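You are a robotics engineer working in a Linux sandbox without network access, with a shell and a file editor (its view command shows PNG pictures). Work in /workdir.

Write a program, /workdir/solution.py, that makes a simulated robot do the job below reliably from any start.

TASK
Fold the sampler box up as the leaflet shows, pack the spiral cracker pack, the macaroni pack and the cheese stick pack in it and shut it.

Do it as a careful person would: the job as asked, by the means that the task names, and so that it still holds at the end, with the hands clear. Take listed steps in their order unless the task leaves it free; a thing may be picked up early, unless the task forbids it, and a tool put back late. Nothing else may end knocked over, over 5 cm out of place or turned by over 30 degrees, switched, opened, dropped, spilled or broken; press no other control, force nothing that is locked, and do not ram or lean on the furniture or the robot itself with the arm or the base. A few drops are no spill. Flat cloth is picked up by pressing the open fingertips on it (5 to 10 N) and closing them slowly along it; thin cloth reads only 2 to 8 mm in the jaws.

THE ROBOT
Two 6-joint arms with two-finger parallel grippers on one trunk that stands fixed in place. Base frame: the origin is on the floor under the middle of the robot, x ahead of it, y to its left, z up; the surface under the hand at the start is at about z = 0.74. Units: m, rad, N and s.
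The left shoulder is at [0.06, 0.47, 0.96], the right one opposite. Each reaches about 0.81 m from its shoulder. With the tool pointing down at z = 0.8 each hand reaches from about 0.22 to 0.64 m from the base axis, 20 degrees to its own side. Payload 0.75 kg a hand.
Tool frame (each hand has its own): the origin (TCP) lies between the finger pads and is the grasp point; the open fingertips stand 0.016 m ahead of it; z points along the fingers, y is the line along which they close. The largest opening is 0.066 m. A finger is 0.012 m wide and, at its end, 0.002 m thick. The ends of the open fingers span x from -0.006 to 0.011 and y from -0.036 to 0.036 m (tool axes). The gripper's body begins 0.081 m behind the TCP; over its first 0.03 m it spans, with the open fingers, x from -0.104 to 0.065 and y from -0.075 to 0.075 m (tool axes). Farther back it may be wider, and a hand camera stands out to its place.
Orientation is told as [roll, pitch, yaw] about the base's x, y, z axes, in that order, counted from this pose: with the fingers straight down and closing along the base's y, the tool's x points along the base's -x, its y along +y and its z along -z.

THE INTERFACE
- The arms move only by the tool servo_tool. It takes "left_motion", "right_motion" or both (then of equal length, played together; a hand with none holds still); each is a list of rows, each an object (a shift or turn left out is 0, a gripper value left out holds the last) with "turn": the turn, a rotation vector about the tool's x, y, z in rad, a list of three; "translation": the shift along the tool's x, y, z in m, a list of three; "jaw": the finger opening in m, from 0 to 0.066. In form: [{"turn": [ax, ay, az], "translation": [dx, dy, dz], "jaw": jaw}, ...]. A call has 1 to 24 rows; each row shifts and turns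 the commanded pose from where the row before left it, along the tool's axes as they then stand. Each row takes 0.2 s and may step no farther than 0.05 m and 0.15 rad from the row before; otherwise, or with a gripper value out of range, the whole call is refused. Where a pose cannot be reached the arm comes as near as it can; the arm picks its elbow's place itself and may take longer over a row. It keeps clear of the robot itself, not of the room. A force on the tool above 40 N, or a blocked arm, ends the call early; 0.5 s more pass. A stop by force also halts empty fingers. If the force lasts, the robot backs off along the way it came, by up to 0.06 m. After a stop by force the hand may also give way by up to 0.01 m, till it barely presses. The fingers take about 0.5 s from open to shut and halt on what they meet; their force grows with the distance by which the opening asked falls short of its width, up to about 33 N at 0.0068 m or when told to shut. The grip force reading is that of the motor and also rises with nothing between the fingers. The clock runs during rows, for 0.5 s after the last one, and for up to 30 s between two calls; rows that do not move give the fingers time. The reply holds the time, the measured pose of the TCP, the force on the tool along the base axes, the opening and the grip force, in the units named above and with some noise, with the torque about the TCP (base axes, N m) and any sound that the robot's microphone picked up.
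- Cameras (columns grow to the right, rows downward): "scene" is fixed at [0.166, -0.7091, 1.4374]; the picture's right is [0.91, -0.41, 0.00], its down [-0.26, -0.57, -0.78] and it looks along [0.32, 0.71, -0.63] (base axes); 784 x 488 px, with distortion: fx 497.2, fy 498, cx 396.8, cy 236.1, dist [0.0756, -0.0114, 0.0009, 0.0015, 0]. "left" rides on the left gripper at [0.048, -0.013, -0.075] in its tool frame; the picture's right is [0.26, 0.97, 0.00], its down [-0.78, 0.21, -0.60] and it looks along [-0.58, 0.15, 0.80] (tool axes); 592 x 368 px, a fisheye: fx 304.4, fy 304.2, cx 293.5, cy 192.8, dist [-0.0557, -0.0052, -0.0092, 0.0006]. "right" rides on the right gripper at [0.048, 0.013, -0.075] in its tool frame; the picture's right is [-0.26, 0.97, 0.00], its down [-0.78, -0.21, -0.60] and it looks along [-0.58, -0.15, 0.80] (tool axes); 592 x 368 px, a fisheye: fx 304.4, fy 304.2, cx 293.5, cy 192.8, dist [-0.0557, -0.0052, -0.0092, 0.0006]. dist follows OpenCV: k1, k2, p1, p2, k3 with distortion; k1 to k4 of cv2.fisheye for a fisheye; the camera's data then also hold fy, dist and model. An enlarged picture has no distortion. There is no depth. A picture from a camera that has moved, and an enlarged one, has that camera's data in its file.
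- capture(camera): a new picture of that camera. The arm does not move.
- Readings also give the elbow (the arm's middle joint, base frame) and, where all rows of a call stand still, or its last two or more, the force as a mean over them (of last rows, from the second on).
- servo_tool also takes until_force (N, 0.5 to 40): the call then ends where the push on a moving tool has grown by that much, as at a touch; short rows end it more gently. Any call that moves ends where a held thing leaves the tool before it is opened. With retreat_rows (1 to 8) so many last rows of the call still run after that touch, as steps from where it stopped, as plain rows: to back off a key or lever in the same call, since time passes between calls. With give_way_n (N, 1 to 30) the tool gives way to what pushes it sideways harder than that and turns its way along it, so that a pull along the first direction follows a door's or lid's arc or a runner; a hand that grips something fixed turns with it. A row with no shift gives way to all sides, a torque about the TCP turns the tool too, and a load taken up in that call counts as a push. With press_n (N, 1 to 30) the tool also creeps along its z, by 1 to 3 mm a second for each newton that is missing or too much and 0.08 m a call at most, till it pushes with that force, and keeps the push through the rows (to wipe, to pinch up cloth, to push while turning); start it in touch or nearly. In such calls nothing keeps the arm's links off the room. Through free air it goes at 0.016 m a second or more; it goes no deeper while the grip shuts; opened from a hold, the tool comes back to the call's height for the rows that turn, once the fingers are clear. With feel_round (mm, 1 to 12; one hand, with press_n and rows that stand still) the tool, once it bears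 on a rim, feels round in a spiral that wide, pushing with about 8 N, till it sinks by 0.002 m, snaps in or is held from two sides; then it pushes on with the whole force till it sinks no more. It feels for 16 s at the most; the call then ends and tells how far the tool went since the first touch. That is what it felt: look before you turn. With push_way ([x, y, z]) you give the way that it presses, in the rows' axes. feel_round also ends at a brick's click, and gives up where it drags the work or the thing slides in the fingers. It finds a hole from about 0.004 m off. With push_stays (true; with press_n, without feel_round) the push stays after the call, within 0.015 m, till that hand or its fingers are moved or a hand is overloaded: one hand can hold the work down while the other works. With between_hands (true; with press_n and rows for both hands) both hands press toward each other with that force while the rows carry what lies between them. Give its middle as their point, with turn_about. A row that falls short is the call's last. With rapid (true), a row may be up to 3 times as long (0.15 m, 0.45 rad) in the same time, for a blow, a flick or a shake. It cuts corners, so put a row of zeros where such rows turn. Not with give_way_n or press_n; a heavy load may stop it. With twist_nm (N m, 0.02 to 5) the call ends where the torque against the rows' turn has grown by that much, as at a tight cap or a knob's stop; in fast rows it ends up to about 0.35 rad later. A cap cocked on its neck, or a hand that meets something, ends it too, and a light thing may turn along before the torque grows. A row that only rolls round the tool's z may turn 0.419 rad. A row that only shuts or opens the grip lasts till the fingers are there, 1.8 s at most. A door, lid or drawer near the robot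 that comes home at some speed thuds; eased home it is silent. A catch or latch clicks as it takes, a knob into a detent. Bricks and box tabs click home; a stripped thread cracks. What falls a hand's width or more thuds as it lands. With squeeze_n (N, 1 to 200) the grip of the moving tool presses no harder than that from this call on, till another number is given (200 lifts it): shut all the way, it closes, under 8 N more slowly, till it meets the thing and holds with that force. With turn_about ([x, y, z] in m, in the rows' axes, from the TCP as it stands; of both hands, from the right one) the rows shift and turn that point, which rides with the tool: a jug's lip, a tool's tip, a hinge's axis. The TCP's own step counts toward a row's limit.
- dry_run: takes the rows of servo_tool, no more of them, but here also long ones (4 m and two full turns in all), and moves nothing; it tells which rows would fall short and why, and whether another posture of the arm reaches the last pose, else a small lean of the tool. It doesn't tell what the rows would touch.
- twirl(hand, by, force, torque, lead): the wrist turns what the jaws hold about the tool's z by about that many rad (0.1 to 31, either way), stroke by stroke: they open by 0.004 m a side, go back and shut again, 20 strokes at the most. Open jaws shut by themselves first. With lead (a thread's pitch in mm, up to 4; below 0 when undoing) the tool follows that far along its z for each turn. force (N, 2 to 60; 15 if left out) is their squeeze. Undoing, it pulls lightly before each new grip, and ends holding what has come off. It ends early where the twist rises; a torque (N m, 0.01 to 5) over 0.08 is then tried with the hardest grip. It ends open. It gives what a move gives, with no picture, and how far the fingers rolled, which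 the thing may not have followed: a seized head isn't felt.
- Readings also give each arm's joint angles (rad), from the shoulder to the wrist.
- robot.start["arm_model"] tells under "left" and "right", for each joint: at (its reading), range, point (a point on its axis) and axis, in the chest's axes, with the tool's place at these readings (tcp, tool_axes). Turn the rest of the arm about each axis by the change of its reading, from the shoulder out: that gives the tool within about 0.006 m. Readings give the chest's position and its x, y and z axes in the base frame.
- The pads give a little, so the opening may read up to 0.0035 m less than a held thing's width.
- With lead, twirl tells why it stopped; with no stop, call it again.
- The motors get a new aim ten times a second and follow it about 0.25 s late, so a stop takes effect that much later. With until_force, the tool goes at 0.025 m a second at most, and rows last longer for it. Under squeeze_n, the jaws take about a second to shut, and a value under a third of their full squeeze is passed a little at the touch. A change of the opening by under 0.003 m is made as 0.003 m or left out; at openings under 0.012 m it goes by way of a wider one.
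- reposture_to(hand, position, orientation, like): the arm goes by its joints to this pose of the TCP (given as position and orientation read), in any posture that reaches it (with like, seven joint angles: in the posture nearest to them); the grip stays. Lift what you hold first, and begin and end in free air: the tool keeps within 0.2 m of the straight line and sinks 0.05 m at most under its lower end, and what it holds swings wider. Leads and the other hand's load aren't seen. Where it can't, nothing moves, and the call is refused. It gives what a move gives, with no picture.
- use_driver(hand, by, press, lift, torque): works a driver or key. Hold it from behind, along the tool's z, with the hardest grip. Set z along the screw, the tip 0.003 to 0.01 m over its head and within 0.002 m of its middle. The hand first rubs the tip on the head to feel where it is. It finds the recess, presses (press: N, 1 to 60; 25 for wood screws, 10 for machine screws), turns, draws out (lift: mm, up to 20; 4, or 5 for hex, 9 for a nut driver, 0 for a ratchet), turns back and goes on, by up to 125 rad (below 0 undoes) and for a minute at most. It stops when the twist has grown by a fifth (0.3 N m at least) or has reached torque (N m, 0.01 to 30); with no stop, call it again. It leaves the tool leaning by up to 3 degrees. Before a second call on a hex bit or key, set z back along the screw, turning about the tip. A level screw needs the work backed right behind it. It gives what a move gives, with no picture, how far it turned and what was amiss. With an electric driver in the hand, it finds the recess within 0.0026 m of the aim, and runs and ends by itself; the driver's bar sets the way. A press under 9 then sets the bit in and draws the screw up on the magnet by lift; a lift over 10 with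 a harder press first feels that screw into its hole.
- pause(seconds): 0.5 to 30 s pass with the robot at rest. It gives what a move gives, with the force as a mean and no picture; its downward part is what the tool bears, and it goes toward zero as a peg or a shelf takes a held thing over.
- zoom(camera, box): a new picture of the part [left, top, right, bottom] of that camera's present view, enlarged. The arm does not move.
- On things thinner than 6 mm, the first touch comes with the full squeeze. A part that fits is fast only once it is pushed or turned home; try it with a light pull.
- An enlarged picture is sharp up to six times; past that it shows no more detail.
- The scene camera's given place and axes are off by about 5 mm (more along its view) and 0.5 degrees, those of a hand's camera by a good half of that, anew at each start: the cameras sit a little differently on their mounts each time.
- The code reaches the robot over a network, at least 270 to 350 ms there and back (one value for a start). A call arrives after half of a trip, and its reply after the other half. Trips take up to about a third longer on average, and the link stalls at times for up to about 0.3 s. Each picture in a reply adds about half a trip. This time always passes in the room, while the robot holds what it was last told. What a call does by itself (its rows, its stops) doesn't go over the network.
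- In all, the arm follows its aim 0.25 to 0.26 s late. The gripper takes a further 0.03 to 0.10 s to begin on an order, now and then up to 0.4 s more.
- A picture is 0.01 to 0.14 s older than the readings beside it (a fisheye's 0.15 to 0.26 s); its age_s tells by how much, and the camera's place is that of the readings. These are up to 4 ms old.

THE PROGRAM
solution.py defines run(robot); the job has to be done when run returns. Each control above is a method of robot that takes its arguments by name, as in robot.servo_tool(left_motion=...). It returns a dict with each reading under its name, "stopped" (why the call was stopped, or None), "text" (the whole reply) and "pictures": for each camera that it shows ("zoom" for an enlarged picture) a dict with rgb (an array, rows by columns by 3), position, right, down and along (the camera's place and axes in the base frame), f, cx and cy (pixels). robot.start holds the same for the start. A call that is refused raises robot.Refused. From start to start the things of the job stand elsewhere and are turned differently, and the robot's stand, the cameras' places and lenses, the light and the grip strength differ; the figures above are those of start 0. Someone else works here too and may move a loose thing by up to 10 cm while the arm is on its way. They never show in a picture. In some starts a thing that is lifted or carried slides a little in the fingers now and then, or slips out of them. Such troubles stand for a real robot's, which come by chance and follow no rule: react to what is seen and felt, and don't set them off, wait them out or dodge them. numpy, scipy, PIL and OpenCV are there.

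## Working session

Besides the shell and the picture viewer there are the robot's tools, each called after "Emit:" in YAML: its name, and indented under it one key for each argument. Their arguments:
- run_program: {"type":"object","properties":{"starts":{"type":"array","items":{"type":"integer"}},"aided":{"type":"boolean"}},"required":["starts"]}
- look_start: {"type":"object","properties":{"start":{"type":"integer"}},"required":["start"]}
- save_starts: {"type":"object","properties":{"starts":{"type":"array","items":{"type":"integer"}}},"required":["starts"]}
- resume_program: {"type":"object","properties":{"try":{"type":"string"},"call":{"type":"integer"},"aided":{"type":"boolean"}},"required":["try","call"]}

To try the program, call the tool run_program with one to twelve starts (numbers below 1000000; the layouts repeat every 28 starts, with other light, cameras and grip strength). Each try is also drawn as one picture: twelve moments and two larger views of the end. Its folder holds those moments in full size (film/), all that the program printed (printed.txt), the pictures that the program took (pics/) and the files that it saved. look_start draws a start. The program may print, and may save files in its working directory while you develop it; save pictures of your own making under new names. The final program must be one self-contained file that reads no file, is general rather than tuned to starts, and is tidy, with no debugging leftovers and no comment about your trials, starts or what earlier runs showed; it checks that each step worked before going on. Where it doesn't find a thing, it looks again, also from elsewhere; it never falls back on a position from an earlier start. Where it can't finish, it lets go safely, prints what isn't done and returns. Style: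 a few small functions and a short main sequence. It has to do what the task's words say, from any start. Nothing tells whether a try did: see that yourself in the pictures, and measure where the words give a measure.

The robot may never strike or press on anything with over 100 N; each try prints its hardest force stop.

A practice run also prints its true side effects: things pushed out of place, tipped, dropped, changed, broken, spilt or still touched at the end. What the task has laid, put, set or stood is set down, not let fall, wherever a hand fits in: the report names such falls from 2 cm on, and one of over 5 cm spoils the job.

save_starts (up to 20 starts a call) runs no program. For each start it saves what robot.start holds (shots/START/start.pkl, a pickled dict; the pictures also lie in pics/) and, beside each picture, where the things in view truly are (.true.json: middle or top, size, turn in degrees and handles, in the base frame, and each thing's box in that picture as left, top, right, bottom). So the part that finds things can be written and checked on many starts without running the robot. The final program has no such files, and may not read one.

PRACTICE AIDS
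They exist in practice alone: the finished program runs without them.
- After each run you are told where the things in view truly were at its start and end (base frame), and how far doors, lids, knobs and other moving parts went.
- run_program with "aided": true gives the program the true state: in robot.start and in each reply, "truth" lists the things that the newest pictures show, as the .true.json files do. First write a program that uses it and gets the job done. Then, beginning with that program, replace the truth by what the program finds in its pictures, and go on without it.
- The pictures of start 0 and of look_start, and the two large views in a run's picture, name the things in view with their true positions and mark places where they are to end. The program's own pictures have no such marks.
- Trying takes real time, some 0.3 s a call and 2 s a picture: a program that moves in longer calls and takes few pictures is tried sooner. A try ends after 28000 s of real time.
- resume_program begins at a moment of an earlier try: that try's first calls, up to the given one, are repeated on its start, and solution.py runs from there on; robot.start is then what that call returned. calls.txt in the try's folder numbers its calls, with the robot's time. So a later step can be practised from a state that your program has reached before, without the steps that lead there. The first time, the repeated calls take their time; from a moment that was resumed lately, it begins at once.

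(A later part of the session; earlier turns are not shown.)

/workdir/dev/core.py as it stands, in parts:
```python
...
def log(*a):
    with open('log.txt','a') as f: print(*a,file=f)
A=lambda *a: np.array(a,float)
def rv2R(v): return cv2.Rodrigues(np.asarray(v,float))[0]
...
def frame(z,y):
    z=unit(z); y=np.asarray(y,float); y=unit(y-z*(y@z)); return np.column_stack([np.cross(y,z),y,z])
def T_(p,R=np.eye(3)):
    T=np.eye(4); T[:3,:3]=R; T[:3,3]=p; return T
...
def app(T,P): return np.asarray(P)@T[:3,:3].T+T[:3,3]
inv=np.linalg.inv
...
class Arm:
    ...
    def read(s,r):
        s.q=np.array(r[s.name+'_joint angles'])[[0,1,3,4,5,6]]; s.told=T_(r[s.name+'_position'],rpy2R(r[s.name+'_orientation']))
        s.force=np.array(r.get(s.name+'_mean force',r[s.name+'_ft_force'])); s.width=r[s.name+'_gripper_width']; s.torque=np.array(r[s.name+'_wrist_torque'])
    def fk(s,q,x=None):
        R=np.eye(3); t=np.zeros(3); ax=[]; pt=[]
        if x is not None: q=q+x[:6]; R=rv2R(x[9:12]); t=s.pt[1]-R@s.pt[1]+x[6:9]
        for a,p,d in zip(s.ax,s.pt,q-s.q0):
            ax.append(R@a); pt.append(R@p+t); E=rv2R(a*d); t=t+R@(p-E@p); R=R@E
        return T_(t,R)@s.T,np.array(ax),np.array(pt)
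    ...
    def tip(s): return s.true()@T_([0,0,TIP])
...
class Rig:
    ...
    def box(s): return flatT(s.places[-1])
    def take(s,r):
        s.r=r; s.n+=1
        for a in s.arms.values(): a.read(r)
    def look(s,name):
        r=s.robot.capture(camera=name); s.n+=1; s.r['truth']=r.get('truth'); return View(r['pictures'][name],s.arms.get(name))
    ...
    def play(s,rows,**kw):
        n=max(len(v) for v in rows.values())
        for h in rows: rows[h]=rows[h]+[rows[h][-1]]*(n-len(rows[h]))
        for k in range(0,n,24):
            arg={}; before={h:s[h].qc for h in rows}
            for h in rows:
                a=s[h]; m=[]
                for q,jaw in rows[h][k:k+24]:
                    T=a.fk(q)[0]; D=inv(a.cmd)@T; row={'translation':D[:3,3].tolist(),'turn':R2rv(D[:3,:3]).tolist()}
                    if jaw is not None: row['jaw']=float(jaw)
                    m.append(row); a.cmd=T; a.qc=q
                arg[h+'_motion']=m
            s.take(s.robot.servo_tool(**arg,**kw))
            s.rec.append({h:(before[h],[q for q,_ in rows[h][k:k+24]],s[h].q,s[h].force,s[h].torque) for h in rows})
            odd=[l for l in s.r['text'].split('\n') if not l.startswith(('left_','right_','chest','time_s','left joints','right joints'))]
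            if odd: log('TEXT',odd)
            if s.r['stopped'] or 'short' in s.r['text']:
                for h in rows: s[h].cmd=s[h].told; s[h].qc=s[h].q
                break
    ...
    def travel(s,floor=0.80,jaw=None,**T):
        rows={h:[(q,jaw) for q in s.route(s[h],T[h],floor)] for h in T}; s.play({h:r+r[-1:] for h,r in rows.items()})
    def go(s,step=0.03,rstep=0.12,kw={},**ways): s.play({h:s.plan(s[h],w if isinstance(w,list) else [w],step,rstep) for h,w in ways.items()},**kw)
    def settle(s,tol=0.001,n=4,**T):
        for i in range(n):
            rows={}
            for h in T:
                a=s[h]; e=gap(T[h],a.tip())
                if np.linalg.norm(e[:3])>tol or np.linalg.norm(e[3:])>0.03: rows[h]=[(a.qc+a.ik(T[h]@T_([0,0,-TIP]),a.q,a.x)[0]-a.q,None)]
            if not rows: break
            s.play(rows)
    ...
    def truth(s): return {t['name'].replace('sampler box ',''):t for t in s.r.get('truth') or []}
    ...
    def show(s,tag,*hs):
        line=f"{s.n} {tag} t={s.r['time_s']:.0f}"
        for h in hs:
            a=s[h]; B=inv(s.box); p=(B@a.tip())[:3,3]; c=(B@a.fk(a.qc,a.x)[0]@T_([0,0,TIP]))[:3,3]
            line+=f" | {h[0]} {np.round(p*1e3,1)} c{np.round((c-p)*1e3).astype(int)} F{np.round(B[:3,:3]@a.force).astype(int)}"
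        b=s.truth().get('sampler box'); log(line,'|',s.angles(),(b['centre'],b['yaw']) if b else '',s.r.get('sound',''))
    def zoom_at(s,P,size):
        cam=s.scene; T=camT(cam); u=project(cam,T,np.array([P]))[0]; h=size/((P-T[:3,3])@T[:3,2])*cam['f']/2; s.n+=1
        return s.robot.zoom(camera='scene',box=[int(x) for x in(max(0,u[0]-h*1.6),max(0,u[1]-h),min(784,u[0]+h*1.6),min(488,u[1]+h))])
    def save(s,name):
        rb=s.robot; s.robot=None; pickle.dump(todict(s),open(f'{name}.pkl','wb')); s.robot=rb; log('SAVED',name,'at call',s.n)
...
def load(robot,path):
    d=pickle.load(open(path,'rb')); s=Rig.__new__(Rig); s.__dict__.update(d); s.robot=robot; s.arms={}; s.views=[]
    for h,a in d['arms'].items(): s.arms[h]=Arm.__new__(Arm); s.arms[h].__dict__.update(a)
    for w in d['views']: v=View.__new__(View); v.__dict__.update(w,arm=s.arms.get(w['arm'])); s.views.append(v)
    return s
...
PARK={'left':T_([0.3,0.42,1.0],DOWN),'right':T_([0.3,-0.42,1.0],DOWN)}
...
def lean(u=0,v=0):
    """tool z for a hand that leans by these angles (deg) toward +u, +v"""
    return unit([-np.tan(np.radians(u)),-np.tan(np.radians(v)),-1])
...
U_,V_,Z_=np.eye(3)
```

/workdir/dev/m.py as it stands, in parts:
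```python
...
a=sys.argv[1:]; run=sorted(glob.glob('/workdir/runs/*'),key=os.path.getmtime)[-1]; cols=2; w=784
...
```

```bash
cd /workdir; cat dev/e1.py; cat dev/m.py; cat dev/l.sh dev/b.sh; cat runs/011_start13/log.txt | cut -c1-220 | tail -30
```

```text
def probe(rig,h,T,d):
    a=rig[h]; U=T@T_([0,0,-TIP]); V=U.copy(); V[:3,3]+=d; rows=[]; C=a.cmd
    for W in(U,V):
        D=inv(C)@W; rows.append({'translation':D[:3,3].tolist(),'turn':R2rv(D[:3,:3]).tolist()}); C=W
    log('probe',T[:3,3],d,rig.robot.dry_run(**{h+'_motion':rows})['text']); rig.n+=1
def run(robot):
    rig=load(robot,'/workdir/runs/009_start13/cal.pkl'); a=rig['right']; a.cmd=a.told; a.qc=a.q
    rig.travel(right=PARK['right'])
    for z in(0.74,0.76,0.80,0.82,0.85):
        probe(rig,'left',T_([0.35,0.1,z],frame(-Z_,U_)),A(-0.2,0,0))
    for z in(0.66,0.70,0.74): probe(rig,'left',T_([0.35,0.1,z],frame(-Z_,V_)),A(-0.2,0,0))
    probe(rig,'left',T_([0.12,0.1,0.95],frame(-Z_,U_)),A(0,0,-0.2))
    def P(u,z,tilt,w,v=30):   # inner finger tip at (u,v,z)
        R=frame(lean(0,10),U_); R=rv2R([0,np.radians(tilt),0])@R
        return rig.box@T_(A(u,v,z)/1000-R[:,1]*w/2,R)
    rig.travel(left=P(-79,25,-2.5,0.066),floor=0.75); rig.go(left=P(-79,10,-2.5,0.066)); rig.settle(left=P(-79,10,-2.5,0.066)); rig.show('pre','left')
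    for z in(2,-4,-10,-16):
        rig.go(left=P(-79,z,-2.5,0.066)); rig.show('down','left')
    rig.look('left'); rig.save('s1')
    for w in(0.062,0.058,0.054):
        rig.go(left=[(P(-79,-16,-2.5,w),w)]*2,kw=dict(squeeze_n=8)); rig.show(f'w{w} {rig["left"].width} {rig.r["left_grasp_force"]}','left')
    rig.look('left')
    for t in(2,7,12,18):
        rig.go(left=[(P(-79,-12,t,0.054),0.054)]); rig.show(f't{t} {rig["left"].width}','left')
    rig.look('left'); rig.zoom_at(app(rig.box,A(-0.12,0.03,0.02)),0.15)
#!/usr/bin/env python3
# montage of the last run's pics: m.py [-r run] [-c cols] [-w width] idx...
import sys,glob,os
from PIL import Image, ImageDraw
a=sys.argv[1:]; run=sorted(glob.glob('/workdir/runs/*'),key=os.path.getmtime)[-1]; cols=2; w=784
while a and a[0].startswith('-'):
    k=a.pop(0); v=a.pop(0)
    if k=='-r': run=glob.glob(f'/workdir/runs/{int(v):03d}_*')[0] if v.isdigit() else v
    if k=='-c': cols=int(v)
    if k=='-w': w=int(v)
fs=sorted(glob.glob(run+'/pics/*.png'))
fs=[f for f in fs if not os.path.basename(f).startswith('000')]
if a:
    sel=[]
    for x in a:
        if ':' in x:
            i,j=x.split(':'); sel+=fs[int(i or 0):int(j) if j else None]
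        else: sel.append(fs[int(x)])
    fs=sel
h=int(w*488/784); rows=(len(fs)+cols-1)//cols
W=Image.new('RGB',(w*cols,h*rows))
for i,f in enumerate(fs):
    im=Image.open(f); k=min(w/im.size[0],h/im.size[1]); im=im.resize((int(im.size[0]*k),int(im.size[1]*k)),Image.LANCZOS)
    ImageDraw.Draw(im).text((4,4),os.path.basename(f),fill=(255,0,0)); W.paste(im,(i%cols*w,i//cols*h))
W.save('/workdir/pics/m.png'); print(run,len(fs))
#!/bin/bash
d=$(ls -dt /workdir/runs/* | head -1); echo $d $(date +%H:%M); cat $d/log.txt | cut -c1-${1:-220} | tail -${2:-80}
#!/bin/bash
cd /workdir; cat dev/core.py "$@" > solution.py
probe [0.35 0.1  0.74] [-0.2  0.   0. ] left hand would fall short: row 2 (row 2: the arm would meet the robot's body; short by 0.096 m and 0.0 rad; no clear posture reaches the last pose from here)
probe [0.35 0.1  0.76] [-0.2  0.   0. ] left hand would fall short: row 2 (row 2: the arm would meet the robot's body; short by 0.083 m and 0.0 rad; no clear posture reaches the last pose from here)
probe [0.35 0.1  0.8 ] [-0.2  0.   0. ] left hand would fall short: row 2 (row 2: the arm would meet the robot's body; short by 0.071 m and 0.0 rad; no clear posture reaches the last pose from here)
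probe [0.35 0.1  0.82] [-0.2  0.   0. ] left hand would fall short: row 2 (row 2: the arm would meet the robot's body; short by 0.062 m and 0.0 rad; no clear posture reaches the last pose from here; it does with the tool
probe [0.35 0.1  0.85] [-0.2  0.   0. ] every row is in reach
probe [0.35 0.1  0.66] [-0.2  0.   0. ] left hand would fall short: row 2 (row 2: the arm would meet the robot's body; short by 0.082 m and 0.0 rad; no clear posture reaches the last pose from here)
probe [0.35 0.1  0.7 ] [-0.2  0.   0. ] left hand would fall short: row 2 (row 2: the arm would meet the robot's body; short by 0.089 m and 0.0 rad; no clear posture reaches the last pose from here)
probe [0.35 0.1  0.74] [-0.2  0.   0. ] left hand would fall short: row 2 (row 2: the arm would meet the robot's body; short by 0.081 m and 0.0 rad; no clear posture reaches the last pose from here)
probe [0.12 0.1  0.95] [ 0.   0.  -0.2] left hand would fall short: row 2 (row 2: the arm would meet the robot's body; short by 0.081 m and 0.0 rad; no clear posture reaches the last pose from here)
53 pre t=94 | l [-111.2   27.9    8.2] c[-5  0  1] F[ 2 -2 -1] |  ([0.411, 0.001, 0.741], -179.0) 
54 down t=95 | l [-111.3   28.     4.7] c[-1  2 -4] F[-1  1  2] |  ([0.411, 0.001, 0.741], -179.0) 
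55 down t=96 | l [-111.4   27.7    4.3] c[ -1   2 -10] F[-2  5 11] |  ([0.411, 0.001, 0.741], -179.0) 
56 down t=97 | l [-110.7   27.6    3.7] c[ -1   2 -15] F[-6 13 22] |  ([0.411, 0.001, 0.741], -179.0) 
57 down t=98 | l [-110.9   27.5    3.7] c[ -1   3 -21] F[-9 18 30] |  ([0.411, 0.001, 0.741], -179.0) 
SAVED s1 at call 58
TEXT ['stops so far: 1, the hardest at 40 N', 'stopped in row 2 (left hand): the force on the tool passed its limit at 40 N (the readings are from after the stop); the commanded pose is now the measured one']
59 w0.062 0.0632 1.3 t=100 | l [-112.8   27.7    3.5] c[0 0 0] F[-1  1  5] |  ([0.411, 0.001, 0.741], -179.0) 
TEXT ['stops so far: 1, the hardest at 40 N']
60 w0.058 0.0585 2.8 t=102 | l [-112.    26.6    2.9] c[  4   3 -20] F[-11  20  30] |  ([0.411, 0.001, 0.741], -179.0) 
TEXT ['stops so far: 1, the hardest at 40 N']
61 w0.054 0.0551 4.3 t=103 | l [-110.4   23.6    3.3] c[  4   6 -20] F[-10  14  27] |  ([0.412, -0.001, 0.741], -179.0) 
TEXT ['stops so far: 1, the hardest at 40 N']
63 t2 0.0546 t=104 | l [-108.3   20.     5.4] c[  2  10 -16] F[-6  6 16] | N.side=4 ([0.415, -0.005, 0.741], -179.0) 
TEXT ['stops so far: 1, the hardest at 40 N']
64 t7 0.0546 t=106 | l [-107.7   20.     8. ] c[  2  10 -17] F[-6  6 16] | N.side=8 ([0.415, -0.005, 0.741], -179.0) 
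TEXT ['stops so far: 1, the hardest at 40 N']
65 t12 0.0533 t=107 | l [-106.1   19.9   10.4] c[  1  10 -17] F[-6  4 14] |  ([0.415, -0.005, 0.741], -179.0) 
TEXT ['stops so far: 1, the hardest at 40 N']
66 t18 0.053 t=108 | l [-105.6   19.9   13. ] c[  1  10 -17] F[-4  4 14] |  ([0.415, -0.005, 0.741], -179.0) 
```

View /workdir/start0/pics/000_scene.png

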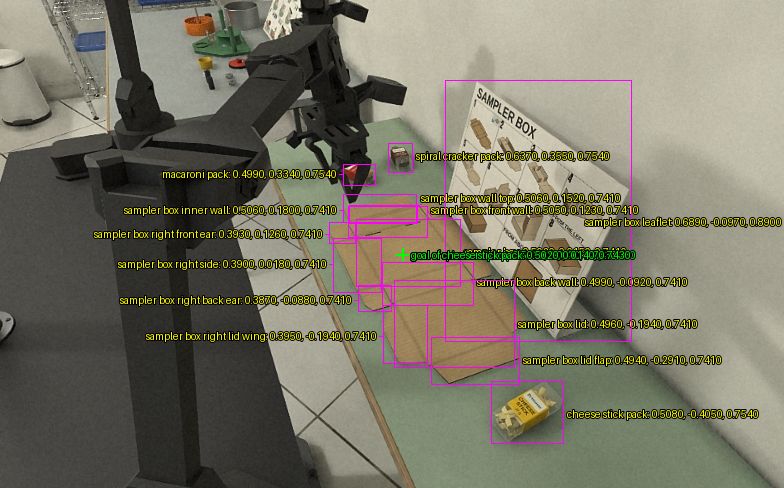

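```bash
cd /workdir; python3 - <<'E'
import re
s=open('dev/m.py').read().replace("while a and a[0].startswith('-'):","while a and a[0] in('-r','-c','-w'):")
open('dev/m.py','w').write(s)
s=open('dev/core.py').read()
s=s.replace("'left joints','right joints'))]","'left joints','right joints','stops so far'))]")
open('dev/core.py','w').write(s)
E
cat > dev/e2.py <<'E'
def run(robot):
    rig=load(robot,'/workdir/runs/009_start13/cal.pkl'); a=rig['right']; a.cmd=a.told; a.qc=a.q
    rig.travel(right=PARK['right'])
    def P(u,z,tilt,w,v=20):   # inner finger tip at (u,v,z)
        R=frame(lean(0,10),U_); R=rv2R([0,np.radians(tilt),0])@R
        return rig.box@T_(A(u,v,z)/1000-R[:,1]*w/2,R)
    rig.travel(left=P(-79,25,-2.5,0.066),floor=0.75); rig.go(left=P(-79,10,-2.5,0.066)); rig.settle(left=P(-79,10,-2.5,0.066)); rig.show('pre','left')
    rig.go(left=P(-79,-7,-2.5,0.066)); rig.show('down','left'); rig.save('s1')
    rig.go(left=[(P(-79,-7,-2.5,0.062),0.0),(P(-79,-7,-2.5,0.058),0.0),(P(-79,-7,-2.5,0.057),0.0)],kw=dict(squeeze_n=6)); rig.show(f'shut {rig["left"].width} {rig.r["left_grasp_force"]}','left')
    for t in(3,8,14,20,27,34,40):
        w=rig['left'].width
        rig.go(left=[(P(-79,-7,t,w),0.0)]); rig.show(f't{t} {rig["left"].width} {rig.r["left_grasp_force"]}','left')
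        if t in(8,27): rig.zoom_at(app(rig.box,A(-0.12,0.03,0.02)),0.12)
    rig.look('left'); rig.zoom_at(app(rig.box,A(-0.12,0.03,0.02)),0.12)
E
dev/b.sh dev/e2.py
```

```text
(no output)
```

Emit:
resume_program:
  try: "runs/009_start13"
  call: 37
  aided: true

```text
start 13: the program ran to its end; ended at 102 s after 18 calls; force stops 0; side effects: sampler is still touched; sampler right side is still touched; picture: runs/012_start13/film.png
truly, at the start (base frame, m): sampler box middle [0.411, 0.001, 0.741], turned -179.0 degrees; spiral cracker pack middle [0.624, 0.186, 0.754], turned 34.0 degrees; sampler box inside top [0.411, -0.001, 0.743], turned -179.0 degrees; macaroni pack middle [0.476, 0.299, 0.754], turned 73.0 degrees; cheese stick pack middle [0.37, -0.385, 0.754], turned -119.0 degrees; sampler box right back ear middle [0.301, -0.107, 0.741], turned to 0.0 degrees (shut 90.0, open 0.0); sampler box back wall middle [0.413, -0.106, 0.741], turned to -0.0 degrees (shut 90.0, open 0.0); sampler box right side middle [0.299, -0.001, 0.741], turned to 0.0 degrees (shut 90.0, open 0.0); sampler box right lid wing middle [0.312, -0.213, 0.741], turned to 0.0 degrees (shut 90.0, open 0.0); sampler box lid middle [0.414, -0.208, 0.741], turned to 0.0 degrees (shut 90.0, open 0.0); sampler box right front ear middle [0.298, 0.107, 0.741], turned to -0.0 degrees (shut 90.0, open 0.0); sampler box inner wall middle [0.409, 0.166, 0.741], turned to -0.0 degrees (shut 90.0, open 0.0); sampler box wall top middle [0.409, 0.137, 0.741], turned to -0.0 degrees (shut 90.0, open 0.0); sampler box front wall middle [0.41, 0.108, 0.741], turned to -0.0 degrees (shut 90.0, open 0.0); sampler box left back ear middle [0.525, -0.104, 0.741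], turned to 0.0 degrees (shut 90.0, open 0.0); sampler box leaflet middle [0.641, -0.124, 0.89], turned -90.0 degrees
truly, at the end (base frame, m): sampler box middle [0.417, -0.006, 0.741], turned -178.0 degrees; spiral cracker pack middle [0.624, 0.186, 0.754], turned 34.0 degrees; sampler box inside top [0.417, -0.008, 0.743], turned -178.0 degrees; macaroni pack middle [0.476, 0.299, 0.754], turned 73.0 degrees; cheese stick pack middle [0.37, -0.385, 0.754], turned -119.0 degrees; sampler box right side middle [0.305, -0.01, 0.742], turned to 0.1 degrees (shut 90.0, open 0.0); sampler box right front ear middle [0.302, 0.098, 0.742], turned to 0.0 degrees (shut 90.0, open 0.0); sampler box front wall middle [0.414, 0.101, 0.742], turned to 0.0 degrees (shut 90.0, open 0.0); sampler box right back ear middle [0.308, -0.116, 0.742], turned to 0.0 degrees (shut 90.0, open 0.0); sampler box wall top middle [0.413, 0.13, 0.742], turned to 0.0 degrees (shut 90.0, open 0.0); sampler box back wall middle [0.42, -0.113, 0.741], turned to 0.0 degrees (shut 90.0, open 0.0); sampler box inner wall middle [0.412, 0.158, 0.742], turned to -0.0 degrees (shut 90.0, open 0.0); sampler box left side middle [0.529, -0.003, 0.742], turned to 0.0 degrees (shut 90.0, open 0.0); sampler box left front ear middle [0.526, 0.104, 0.742], turned to 0.0 degrees (shut 90.0, open 0.0); sampler box left back ear middle [0.532, -0.11, 0.742], turned to 0.2 degrees (shut 90.0, open 0.0); sampler box right lid wing middle [0.321, -0.222, 0.742], turned to 0.1 degrees (shut 90.0, open 0.0)
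truly, parts that move: sampler box right back ear turns from 90 (shut) to 0 (open) degrees: 0 at the start, 0 to 0 on the way, 0 at the end; sampler box back wall turns from 90 (shut) to 0 (open) degrees: -0 at the start, -0 to -0 on the way, 0 at the end; sampler box right side turns from 90 (shut) to 0 (open) degrees: 0 at the start, 0 to 10.3 on the way, 0.1 at the end; sampler box right lid wing turns from 90 (shut) to 0 (open) degrees: 0 at the start, 0 to 0.1 on the way, 0.1 at the end; sampler box lid turns from 90 (shut) to 0 (open) degrees: 0 at the start, 0 to 0 on the way, -0 at the end; sampler box right front ear turns from 90 (shut) to 0 (open) degrees: -0 at the start, -0 to -0 on the way, 0 at the end; sampler box inner wall turns from 90 (shut) to 0 (open) degrees: -0 at the start, -0 to -0 on the way, -0 at the end; sampler box wall top turns from 90 (shut) to 0 (open) degrees: -0 at the start, -0 to -0 on the way, 0 at the end
```

```bash
cd /workdir; dev/l.sh; python3 dev/m.py -w 500 -4:
```

```text
/workdir/runs/012_start13 16:52
42 pre t=88 | l [-112.    19.7    8.2] c[-2 -2 -1] F[-3  5  1] |  ([0.411, 0.001, 0.741], -179.0) 
43 down t=90 | l [-111.2   19.8    3. ] c[ -1   0 -11] F[-6 12 18] |  ([0.412, 0.0, 0.741], -179.0) 
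SAVED s1 at call 43
44 shut 0.0572 4.9 t=91 | l [-109.1   15.8    2.9] c[  2   4 -11] F[-7  8 15] |  ([0.413, -0.003, 0.741], -179.0) 
45 t3 0.0512 5.8 t=92 | l [-109.5   12.9    6.5] c[  2   7 -12] F[-4  6 11] | N.side=5 ([0.415, -0.004, 0.741], -179.0) 
46 t8 0.0512 5.1 t=93 | l [-108.    12.8    8.4] c[  4   7 -12] F[-6  7 12] | N.side=10 ([0.416, -0.005, 0.741], -179.0) 
48 t14 0.039 0.1 t=96 | l [-103.2   13.1    9.6] c[ -1   7 -10] F[-3  3  8] |  ([0.415, -0.005, 0.741], -178.0) 
49 t20 0.0195 0.1 t=97 | l [-98.7  14.    8.2] c[ 1  6 -8] F[-4  4  7] |  ([0.411, -0.003, 0.741], -178.0) 
50 t27 0.0 23.4 t=98 | l [-92.2  15.2   4.7] c[ 5  5 -7] F[-7  6  7] |  ([0.408, -0.002, 0.741], -178.0) 
52 t34 0.0 23.2 t=100 | l [-86.7  12.4   4. ] c[  8   8 -11] F[-9  8 12] |  ([0.413, -0.005, 0.741], -178.0) 
UNREACHABLE left [0.3292 0.0204 0.733 ] 0.0082 [ 0.78  1.18  0.78  0.65  1.54 -0.86]
53 t40 0.0 23.6 t=101 | l [-83.7  11.2   4.9] c[ 7  7 -5] F[-8  8  6] |  ([0.417, -0.006, 0.741], -178.0) 
/workdir/runs/012_start13 4
```

View /workdir/pics/m.png

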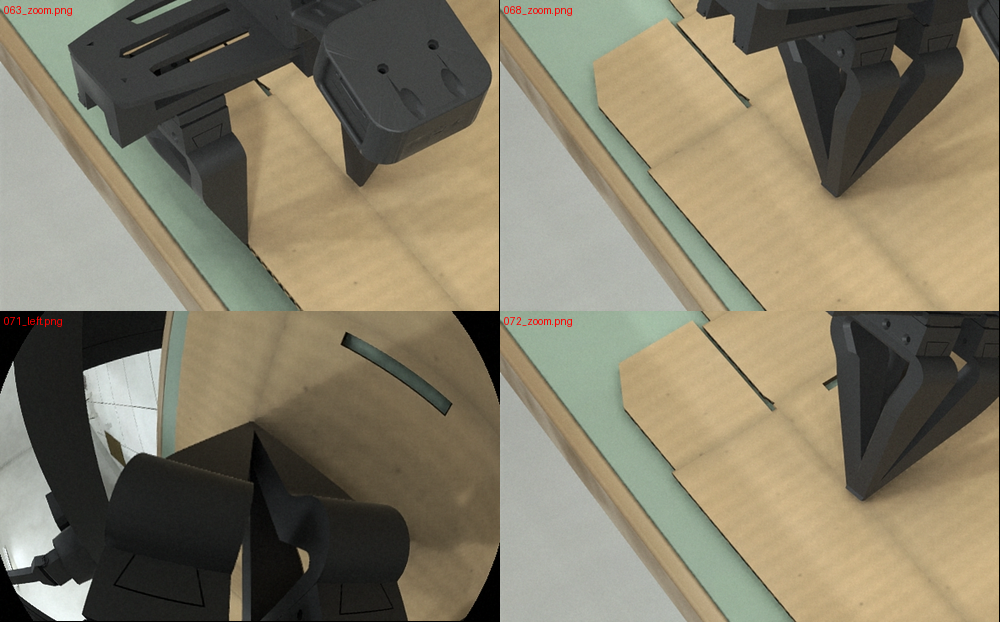

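```bash
cd /workdir; cat > dev/e2.py <<'E'
def run(robot):
    rig=load(robot,'/workdir/runs/012_start13/s1.pkl'); a=rig['left']; log(a.lim.T)
    def P(u,z,tilt,w,v=20):   # inner finger tip at (u,v,z)
        R=frame(lean(0,10),U_); R=rv2R([0,np.radians(tilt),0])@R
        return rig.box@T_(A(u,v,z)/1000-R[:,1]*w/2,R)
    rig.go(left=[(P(-79,-10,-2.5,0.062),0.0),(P(-79,-12,-2.5,0.058),0.0),(P(-79,-12,-2.5,0.057),0.0)],kw=dict(squeeze_n=14)); rig.show(f'shut {rig["left"].width} {rig.r["left_grasp_force"]}','left')
    for t in(3,8,14,20,27,34):
        w=rig['left'].width
        rig.go(left=[(P(-81,-10,t,w),0.0)]); rig.show(f't{t} {rig["left"].width} {rig.r["left_grasp_force"]}','left')
        if a.width<0.04: break
    rig.zoom_at(app(rig.box,A(-0.12,0.03,0.02)),0.12)
    rig.go(left=[(P(-81,-10,t,w),0.066)]*2+[P(-81,40,t,w)]); rig.show('open','left')
    rig.take(robot.pause(seconds=3)); rig.show('wait')
E
dev/b.sh dev/e2.py
```

```text
(no output)
```

Emit:
resume_program:
  try: "runs/012_start13"
  call: 43
  aided: true

```text
start 13: the program ran to its end; ended at 105 s after 10 calls; force stops 0; side effects: none; picture: runs/013_start13/film.png
truly, at the start (base frame, m): sampler box middle [0.411, 0.001, 0.741], turned -179.0 degrees; spiral cracker pack middle [0.624, 0.186, 0.754], turned 34.0 degrees; sampler box inside top [0.411, -0.001, 0.743], turned -179.0 degrees; macaroni pack middle [0.476, 0.299, 0.754], turned 73.0 degrees; cheese stick pack middle [0.37, -0.385, 0.754], turned -119.0 degrees; sampler box right back ear middle [0.301, -0.107, 0.741], turned to 0.0 degrees (shut 90.0, open 0.0); sampler box back wall middle [0.413, -0.106, 0.741], turned to -0.0 degrees (shut 90.0, open 0.0); sampler box right side middle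 [0.299, -0.001, 0.741], turned to 0.0 degrees (shut 90.0, open 0.0); sampler box right lid wing middle [0.312, -0.213, 0.741], turned to 0.0 degrees (shut 90.0, open 0.0); sampler box lid middle [0.414, -0.208, 0.741], turned to 0.0 degrees (shut 90.0, open 0.0); sampler box right front ear middle [0.298, 0.107, 0.741], turned to -0.0 degrees (shut 90.0, open 0.0); sampler box inner wall middle [0.409, 0.166, 0.741], turned to -0.0 degrees (shut 90.0, open 0.0); sampler box wall top middle [0.409, 0.137, 0.741], turned to -0.0 degrees (shut 90.0, open 0.0); sampler box front wall middle [0.41, 0.108, 0.741], turned to -0.0 degrees (shut 90.0, open 0.0); sampler box left back ear middle [0.525, -0.104, 0.741], turned to 0.0 degrees (shut 90.0, open 0.0); sampler box leaflet middle [0.641, -0.124, 0.89], turned -90.0 degrees
truly, at the end (base frame, m): sampler box middle [0.422, -0.005, 0.742], turned -179.0 degrees; spiral cracker pack middle [0.624, 0.186, 0.754], turned 34.0 degrees; sampler box inside top [0.422, -0.006, 0.743], turned -179.0 degrees; macaroni pack middle [0.476, 0.299, 0.754], turned 73.0 degrees; cheese stick pack middle [0.37, -0.385, 0.754], turned -119.0 degrees; sampler box right side middle [0.311, -0.006, 0.747], turned to 12.5 degrees (shut 90.0, open 0.0); sampler box right front ear middle [0.309, 0.101, 0.747], turned to 0.3 degrees (shut 90.0, open 0.0); sampler box front wall middle [0.42, 0.103, 0.742], turned to 0.1 degrees (shut 90.0, open 0.0); sampler box right back ear middle [0.312, -0.113, 0.747], turned to 0.2 degrees (shut 90.0, open 0.0); sampler box wall top middle [0.42, 0.131, 0.742], turned to -0.0 degrees (shut 90.0, open 0.0); sampler box back wall middle [0.424, -0.112, 0.742], turned to -0.0 degrees (shut 90.0,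 open 0.0); sampler box inner wall middle [0.42, 0.16, 0.742], turned to -0.0 degrees (shut 90.0, open 0.0); sampler box left side middle [0.534, -0.003, 0.742], turned to -0.0 degrees (shut 90.0, open 0.0); sampler box left front ear middle [0.532, 0.105, 0.742], turned to 0.2 degrees (shut 90.0, open 0.0); sampler box right lid wing middle [0.324, -0.219, 0.742], turned to 0.1 degrees (shut 90.0, open 0.0); sampler box left back ear middle [0.536, -0.11, 0.742], turned to 0.3 degrees (shut 90.0, open 0.0)
truly, parts that move: sampler box right back ear turns from 90 (shut) to 0 (open) degrees: 0 at the start, 0 to 0.3 on the way, 0.2 at the end; sampler box back wall turns from 90 (shut) to 0 (open) degrees: -0 at the start, -0 to -0 on the way, -0 at the end; sampler box right side turns from 90 (shut) to 0 (open) degrees: 0 at the start, 0 to 35.9 on the way, 12.5 at the end; sampler box right lid wing turns from 90 (shut) to 0 (open) degrees: 0 at the start, 0 to 0.1 on the way, 0.1 at the end; sampler box lid turns from 90 (shut) to 0 (open) degrees: 0 at the start, 0 to 0 on the way, -0 at the end; sampler box right front ear turns from 90 (shut) to 0 (open) degrees: -0 at the start, -0 to 0.3 on the way, 0.3 at the end; sampler box inner wall turns from 90 (shut) to 0 (open) degrees: -0 at the start, -0 to -0 on the way, -0 at the end; sampler box wall top turns from 90 (shut) to 0 (open) degrees: -0 at the start, -0 to -0 on the way, -0 at the end
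```

```bash
cd /workdir; dev/l.sh; python3 dev/m.py -w 500 -c 1 -1
```

```text
/workdir/runs/013_start13 16:55
[[-3.0543 -1.8151  0.0349 -3.0543 -1.8326 -3.0543]
 [ 3.0543  1.2217  3.1067  3.0543  2.1991  3.0543]]
44 shut 0.0515 7.5 t=91 | l [-109.2   12.9    3.4] c[  2   7 -17] F[-7 10 20] |  ([0.415, -0.005, 0.741], -179.0) 
45 t3 0.0476 13.2 t=92 | l [-109.1   10.8    5.7] c[  2   9 -14] F[-5  5 13] | N.side=5 ([0.418, -0.006, 0.741], -179.0) 
46 t8 0.0476 12.5 t=93 | l [-108.    10.4    8.3] c[  3  10 -15] F[-6  6 15] | N.side=10 ([0.418, -0.006, 0.741], -179.0) 
47 t14 0.0476 12.4 t=94 | l [-107.    10.9   10.1] c[  3   9 -14] F[-6  5 14] | N.side=16 ([0.418, -0.006, 0.741], -179.0) 
48 t20 0.0476 12.1 t=96 | l [-105.8   10.5   13.6] c[  2  10 -15] F[-7  6 14] | N.side=22 ([0.418, -0.006, 0.741], -179.0) 
49 t27 0.0476 12.1 t=97 | l [-104.6   10.7   16.4] c[  2   9 -16] F[-6  6 14] | N.side=29 ([0.418, -0.006, 0.741], -179.0) 
50 t34 0.0473 12.4 t=98 | l [-102.6   11.1   18.5] c[  2   9 -15] F[-7  6 14] | N.side=36 ([0.418, -0.006, 0.741], -179.0) 
52 open t=100 | l [-102.5   18.    42.9] c[ 2  2 10] F[ 5 -6 -3] | N.side=12 ([0.422, -0.005, 0.742], -179.0) 
53 wait t=104 | N.side=12 ([0.422, -0.005, 0.742], -179.0) 
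/workdir/runs/013_start13 1
```

```bash
cd /workdir
cat > dev/e2.py <<'E'
def run(robot):
    rig=load(robot,'/workdir/runs/012_start13/s1.pkl'); a=rig['left']
    def P(u,z,tilt,w,v=20,lv=10):   # inner finger tip at (u,v,z)
        R=frame(lean(0,lv),U_); R=rv2R([0,np.radians(tilt),0])@R
        return rig.box@T_(A(u,v,z)/1000-R[:,1]*w/2,R)
    g=lambda s:rig.show(f'{s} w={a.width} g={rig.r["left_grasp_force"]}','left')
    rig.go(left=[(P(-79,-10,-2.5,0.062),0.0),(P(-79,-12,-2.5,0.058),0.0),(P(-79,-12,-2.5,0.057),0.0)],kw=dict(squeeze_n=14)); g('shut')
    rig.go(left=[(P(-81,-10,t,0.048,20+t*0.6,10+t*0.3),0.0) for t in(3,10,20,30,40,50)]); g('rolled')
    rig.go(left=[(P(-81,-10,50,0.048,50,25),0.066)]*2+[P(-81,50,50,0.048,50,25),P(-76,50,0,0.066,30,15)]); g('open')
    b=rig.truth()['sampler box']; log(b); rig.places[-1]=A(b['centre'][0],b['centre'][1],np.radians(b['yaw']+180))
    rig.go(left=P(-76,12,0,0.066,30,15)); rig.settle(left=P(-76,12,0,0.066,30,15)); g('pre'); rig.save('s2')
    rig.go(left=P(-76,-5,1,0.066,30,15)); g('down')
    for w in(0.054,0.046,0.038,0.03,0.022,0.014,0.0):
        rig.go(left=[(P(-78,-5,2,max(w,a.width-0.008),30,15),w)]*2,kw=dict(squeeze_n=20)); g(f'w{w}')
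    rig.zoom_at(app(rig.box,A(-0.1,0.03,0.02)),0.14)
E
dev/b.sh dev/e2.py
```

```text
(no output)
```

Emit:
resume_program:
  try: "runs/012_start13"
  call: 43
  aided: true

```text
start 13: the program ran to its end; ended at 115 s after 17 calls; force stops 0; side effects: sampler is still touched; picture: runs/014_start13/film.png
truly, at the start (base frame, m): sampler box middle [0.411, 0.001, 0.741], turned -179.0 degrees; spiral cracker pack middle [0.624, 0.186, 0.754], turned 34.0 degrees; sampler box inside top [0.411, -0.001, 0.743], turned -179.0 degrees; macaroni pack middle [0.476, 0.299, 0.754], turned 73.0 degrees; cheese stick pack middle [0.37, -0.385, 0.754], turned -119.0 degrees; sampler box right back ear middle [0.301, -0.107, 0.741], turned to 0.0 degrees (shut 90.0, open 0.0); sampler box back wall middle [0.413, -0.106, 0.741], turned to -0.0 degrees (shut 90.0, open 0.0); sampler box right side middle [0.299, -0.001, 0.741], turned to 0.0 degrees (shut 90.0, open 0.0); sampler box right lid wing middle [0.312, -0.213, 0.741], turned to 0.0 degrees (shut 90.0, open 0.0); sampler box lid middle [0.414, -0.208, 0.741], turned to 0.0 degrees (shut 90.0, open 0.0); sampler box right front ear middle [0.298, 0.107, 0.741], turned to -0.0 degrees (shut 90.0, open 0.0); sampler box inner wall middle [0.409, 0.166, 0.741], turned to -0.0 degrees (shut 90.0, open 0.0); sampler box wall top middle [0.409, 0.137, 0.741], turned to -0.0 degrees (shut 90.0, open 0.0); sampler box front wall middle [0.41, 0.108, 0.741], turned to -0.0 degrees (shut 90.0, open 0.0); sampler box left back ear middle [0.525, -0.104, 0.741], turned to 0.0 degrees (shut 90.0, open 0.0); sampler box leaflet middle [0.641, -0.124, 0.89], turned -90.0 degrees
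truly, at the end (base frame, m): sampler box middle [0.428, 0.014, 0.741], turned -178.0 degrees; spiral cracker pack middle [0.624, 0.186, 0.754], turned 34.0 degrees; sampler box inside top [0.428, 0.012, 0.743], turned -178.0 degrees; macaroni pack middle [0.476, 0.299, 0.754], turned 73.0 degrees; cheese stick pack middle [0.37, -0.385, 0.754], turned -119.0 degrees; sampler box right side middle [0.316, 0.011, 0.742], turned to 0.1 degrees (shut 90.0, open 0.0); sampler box right front ear middle [0.313, 0.118, 0.742], turned to 0.2 degrees (shut 90.0, open 0.0); sampler box front wall middle [0.425, 0.121, 0.742], turned to 0.1 degrees (shut 90.0, open 0.0); sampler box wall top middle [0.424, 0.15, 0.742], turned to -0.1 degrees (shut 90.0, open 0.0); sampler box right back ear middle [0.32, -0.096, 0.742], turned to 1.1 degrees (shut 90.0, open 0.0); sampler box inner wall middle [0.423, 0.179, 0.742], turned to -0.0 degrees (shut 90.0, open 0.0); sampler box back wall middle [0.432, -0.093, 0.741], turned to 0.0 degrees (shut 90.0, open 0.0); sampler box left side middle [0.54, 0.018, 0.742], turned to 0.1 degrees (shut 90.0, open 0.0); sampler box left front ear middle [0.537, 0.125, 0.742], turned to 0.0 degrees (shut 90.0, open 0.0); sampler box left back ear middle [0.543, -0.089, 0.742], turned to 1.1 degrees (shut 90.0, open 0.0); sampler box right lid wing middle [0.333, -0.202, 0.742], turned to 0.4 degrees (shut 90.0, open 0.0)
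truly, parts that move: sampler box right back ear turns from 90 (shut) to 0 (open) degrees: 0 at the start, 0 to 1.3 on the way, 1.1 at the end; sampler box back wall turns from 90 (shut) to 0 (open) degrees: -0 at the start, -0 to 0.1 on the way, 0 at the end; sampler box right side turns from 90 (shut) to 0 (open) degrees: 0 at the start, -0.1 to 0.1 on the way, 0.1 at the end; sampler box right lid wing turns from 90 (shut) to 0 (open) degrees: 0 at the start, 0 to 0.4 on the way, 0.4 at the end; sampler box lid turns from 90 (shut) to 0 (open) degrees: 0 at the start, -0.1 to 0 on the way, -0.1 at the end; sampler box right front ear turns from 90 (shut) to 0 (open) degrees: -0 at the start, -0 to 0.3 on the way, 0.2 at the end; sampler box inner wall turns from 90 (shut) to 0 (open) degrees: -0 at the start, -0.1 to -0 on the way, -0 at the end; sampler box wall top turns from 90 (shut) to 0 (open) degrees: -0 at the start, -0.1 to -0 on the way, -0.1 at the end
```

```bash
cd /workdir; dev/l.sh; python3 dev/m.py -w 600 -c 1 -1
```

```text
/workdir/runs/014_start13 16:58
44 shut w=0.0515 g=7.5 t=91 | l [-109.2   12.9    3.4] c[  2   7 -17] F[-7 10 20] |  ([0.415, -0.005, 0.741], -179.0) 
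45 rolled w=0.0073 g=0.1 t=94 | l [-98.7  47.5  11.5] c[ 2  2 -3] F[-6  5  5] |  ([0.411, 0.015, 0.742], -179.0) 
46 open w=0.0658 g=0.0 t=98 | l [-108.4   30.1   43.1] c[-1  0  7] F[ 4 -6 -2] | N.backear=1 ([0.432, 0.02, 0.742], -180.0) 
{'name': 'sampler box', 'centre': [0.432, 0.02, 0.742], 'size': [0.173, 0.163, 0.003], 'yaw': -180.0, 'tilt': 0, 'foot_top_z': [0.74, 0.743]}
51 pre w=0.0658 g=0.1 t=103 | l [-108.9   30.2   10.4] c[ 0  3 -1] F[0 0 0] | F.backear=1 N.backear=1 ([0.432, 0.02, 0.742], -180.0) 
SAVED s2 at call 51
52 down w=0.0655 g=0.1 t=105 | l [-108.    27.4    5.6] c[ -1   3 -10] F[-5  7 11] | F.backear=1 N.backear=1 ([0.434, 0.017, 0.741], -179.0) 
53 w0.054 w=0.0541 g=0.0 t=106 | l [-104.8   25.9    6.6] c[ -2   4 -11] F[-4  6 10] | F.backear=1 N.backear=1 ([0.432, 0.016, 0.741], -179.0) 
54 w0.046 w=0.0476 g=0.1 t=107 | l [-102.2   25.1    6.8] c[  1   5 -11] F[-6  7 11] | F.backear=1 N.backear=1 ([0.432, 0.016, 0.741], -179.0) 
55 w0.038 w=0.0372 g=0.2 t=108 | l [-99.   25.3   6.5] c[  1   5 -11] F[-6  5 10] | F.backear=1 N.backear=1 ([0.431, 0.015, 0.741], -179.0) 
56 w0.03 w=0.0307 g=0.0 t=110 | l [-95.6  24.3   6.2] c[  3   6 -11] F[-6  7 11] | F.backear=1 N.backear=1 ([0.43, 0.015, 0.741], -179.0) 
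57 w0.022 w=0.0205 g=0.0 t=112 | l [-92.2  23.6   5.9] c[  3   6 -10] F[-6  6 12] | F.backear=1 N.backear=1 ([0.43, 0.014, 0.741], -179.0) 
58 w0.014 w=0.013 g=0.0 t=113 | l [-89.3  23.4   5.6] c[  4   7 -10] F[-8  6 13] | F.backear=1 N.backear=1 ([0.429, 0.014, 0.741], -178.0) 
59 w0.0 w=0.0 g=25.8 t=114 | l [-86.1  22.8   5.2] c[  6   7 -10] F[-6  6 11] | F.backear=1 N.backear=1 ([0.428, 0.014, 0.741], -178.0) 
/workdir/runs/014_start13 1
```

```bash
cd /workdir; cat > dev/t9.py <<'E'
exec(open('/workdir/dev/core.py').read())
for f in ['runs/014_start13/s2.pkl','runs/011_start13/s1.pkl']:
  rig=load(None,f)
  for h in HANDS:
    a=rig[h]; D=[];Tq=[];Q=[]
    for r in rig.rec:
        if h not in r: continue
        b,rows,q,F,M=r[h]; T,ax,pt=a.fk(q); J=np.c_[np.cross(ax,T[:3,3]-pt),ax]
        D.append(rows[-1]-q); Tq.append(J@np.r_[F,M]); Q.append(q)
    D=np.array(D);Tq=np.array(Tq); ok=np.abs(D).max(1)<0.08
    print(f,h,ok.sum())
    for j in range(6):
        k=np.polyfit(Tq[ok,j],D[ok,j],1); res=D[ok,j]-np.polyval(k,Tq[ok,j])
        print(' j',j,'K=%.1f off=%.4f res=%.4f  tau range %.2f %.2f'%(-1/k[0],k[1],res.std(),Tq[ok,j].min(),Tq[ok,j].max()))
    if h=='left' and '014' in f: print(np.c_[np.round(D*1e3),np.round(Tq,2)])
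E
python3 dev/t9.py
```

```text
Traceback (most recent call last):
  File "/workdir/dev/t9.py", line 8, in <module>
    b,rows,q,F,M=r[h]; T,ax,pt=a.fk(q); J=np.c_[np.cross(ax,T[:3,3]-pt),ax]
    ^^^^^^^^^^^^
ValueError: not enough values to unpack (expected 5, got 4)
```

```bash
cd /workdir; sed -i 's/if h not in r: continue/if h not in r or len(r[h])<5: continue/' dev/t9.py; python3 dev/t9.py 2>&1 | head -40
```

```text
/workdir/dev/t9.py:13: RankWarning: Polyfit may be poorly conditioned
  k=np.polyfit(Tq[ok,j],D[ok,j],1); res=D[ok,j]-np.polyval(k,Tq[ok,j])
/workdir/dev/t9.py:13: RankWarning: Polyfit may be poorly conditioned
  k=np.polyfit(Tq[ok,j],D[ok,j],1); res=D[ok,j]-np.polyval(k,Tq[ok,j])
/workdir/dev/t9.py:13: RankWarning: Polyfit may be poorly conditioned
  k=np.polyfit(Tq[ok,j],D[ok,j],1); res=D[ok,j]-np.polyval(k,Tq[ok,j])
/workdir/dev/t9.py:13: RankWarning: Polyfit may be poorly conditioned
  k=np.polyfit(Tq[ok,j],D[ok,j],1); res=D[ok,j]-np.polyval(k,Tq[ok,j])
/workdir/dev/t9.py:13: RankWarning: Polyfit may be poorly conditioned
  k=np.polyfit(Tq[ok,j],D[ok,j],1); res=D[ok,j]-np.polyval(k,Tq[ok,j])
/workdir/dev/t9.py:13: RankWarning: Polyfit may be poorly conditioned
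  k=np.polyfit(Tq[ok,j],D[ok,j],1); res=D[ok,j]-np.polyval(k,Tq[ok,j])
/workdir/dev/t9.py:13: RankWarning: Polyfit may be poorly conditioned
  k=np.polyfit(Tq[ok,j],D[ok,j],1); res=D[ok,j]-np.polyval(k,Tq[ok,j])
/workdir/dev/t9.py:13: RankWarning: Polyfit may be poorly conditioned
  k=np.polyfit(Tq[ok,j],D[ok,j],1); res=D[ok,j]-np.polyval(k,Tq[ok,j])
/workdir/dev/t9.py:13: RankWarning: Polyfit may be poorly conditioned
  k=np.polyfit(Tq[ok,j],D[ok,j],1); res=D[ok,j]-np.polyval(k,Tq[ok,j])
/workdir/dev/t9.py:13: RankWarning: Polyfit may be poorly conditioned
  k=np.polyfit(Tq[ok,j],D[ok,j],1); res=D[ok,j]-np.polyval(k,Tq[ok,j])
/workdir/dev/t9.py:13: RankWarning: Polyfit may be poorly conditioned
  k=np.polyfit(Tq[ok,j],D[ok,j],1); res=D[ok,j]-np.polyval(k,Tq[ok,j])
/workdir/dev/t9.py:13: RankWarning: Polyfit may be poorly conditioned
  k=np.polyfit(Tq[ok,j],D[ok,j],1); res=D[ok,j]-np.polyval(k,Tq[ok,j])
runs/014_start13/s2.pkl left 13
 j 0 K=153.6 off=-0.0015 res=0.0035  tau range -0.20 1.19
 j 1 K=260.8 off=0.0003 res=0.0064  tau range -7.82 0.57
 j 2 K=225.2 off=0.0081 res=0.0033  tau range -1.93 2.05
 j 3 K=-217.8 off=0.0083 res=0.0054  tau range -0.30 0.29
 j 4 K=227.8 off=-0.0059 res=0.0076  tau range -1.20 2.69
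 j 5 K=28.9 off=-0.0097 res=0.0065  tau range -0.06 0.04
[[  1.     3.    -4.     7.    -3.    -5.     0.18   0.29   1.99  -0.01   1.29   0.01]
 [  1.     4.    -1.     7.    -4.    -3.    -0.08  -0.29   1.1   -0.04   0.8    0.03]
 [  2.     4.    -1.    14.    -5.    -6.    -0.16   0.38   1.93  -0.05   1.18   0.04]
 [  3.     0.     5.     9.   -13.    -9.     0.13   0.57   2.05  -0.04   1.14   0.01]
 [  1.    22.     5.     3.   -30.    -6.     0.12  -5.69   1.22   0.26   2.69  -0.02]
 [-10.    29.     9.     5.   -23.    -9.     0.95  -7.82  -0.71   0.29   1.87  -0.04]
 [ -8.     7.     1.     3.    -2.    -2.     1.19  -1.1    1.35  -0.3    1.58   0.03]
 [  2.   -22.    15.     0.    -9.    -4.    -0.16   0.08  -1.93   0.03  -1.2   -0.06]
 [ -4.     6.    17.    13.    -9.   -22.    -0.    -0.82  -0.83   0.07  -0.28   0.03]
```

```bash
cd /workdir; cat >> dev/core.py <<'E'
def true_place(rig):
    t=rig.truth(); b=t['sampler box']; c=np.array(b['centre'][:2]); y=np.radians(b['yaw']+180); ys=[]
    for k in('lid','front wall','inner wall','back wall','lid flap','wall top'):
        if k in t: d=np.array(t[k]['centre'][:2])-c; d*=np.sign(d@A(-np.sin(y),np.cos(y))); ys.append((np.arctan2(-d[0],d[1]),d@d))
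    if ys: y=np.average([a for a,_ in ys],weights=[w for _,w in ys])
    return A(*c,(y+np.pi)%(2*np.pi)-np.pi)
def follow_truth(rig):
    if not hasattr(rig,'gauge'): rig.gauge=rig.places[0]-true_place(rig); log('gauge',rig.gauge)
    rig.places.append(true_place(rig)+rig.gauge)
E
cat > dev/e2.py <<'E'
def run(robot):
    rig=load(robot,'/workdir/runs/009_start13/cal.pkl'); a=rig['right']; a.cmd=a.told; a.qc=a.q; a=rig['left']; follow_truth(rig)
    rig.travel(right=PARK['right'])
    def P(u,z,tilt,w,v=20,lv=10):   # inner finger tip at (u,v,z)
        R=frame(lean(0,lv),U_); R=rv2R([0,np.radians(tilt),0])@R
        return rig.box@T_(A(u,v,z)/1000-R[:,1]*w/2,R)
    rig.travel(left=P(-79,25,-2.5,0.066),floor=0.75)
    for sq in(8,14):
      for t0 in(-2,-3.5,-5,-7):
        for dz in(-8,-14):
            follow_truth(rig); v=20-(rig.box[1,3]-0.0)*1000; zi=3+66*np.sin(np.radians(max(0,-t0-2.6)))
            rig.go(left=[(P(-79,20,t0,0.066,v),0.066)]*2+[P(-79,zi+7,t0,0.066,v)]); rig.settle(left=P(-79,zi+7,t0,0.066,v))
            rig.go(left=[P(-79,zi+dz,t0,0.066,v)]); z0=(inv(rig.box)@a.tip()); F=a.force
            rig.go(left=[(P(-79,zi+dz,t0,w,v),0.0) for w in(0.062,0.058,0.056,0.054,0.052,0.052,0.052)],kw=dict(squeeze_n=sq)); w1,g1=a.width,rig.r['left_grasp_force']
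            rig.go(left=[(P(-81,3+dz,t,0.052,v),0.0) for t in(0,3,6,9,12)]); ang=rig.truth().get('right side',{}).get('now')
            log(f'sq{sq} t{t0} dz{dz} | z {z0[2,3]*1e3:.1f} tilt {np.degrees(z0[2,1]):.1f} F {F} | w {w1} g {g1} | w {a.width} g {rig.r["left_grasp_force"]} side {ang}',np.round(rig.box[:2,3],3))
            rig.go(left=[(P(-79,10,8,0.06,v),0.066),P(-79,20,0,0.066,v)])
    rig.save('end')
E
dev/b.sh dev/e2.py
```

```text
(no output)
```

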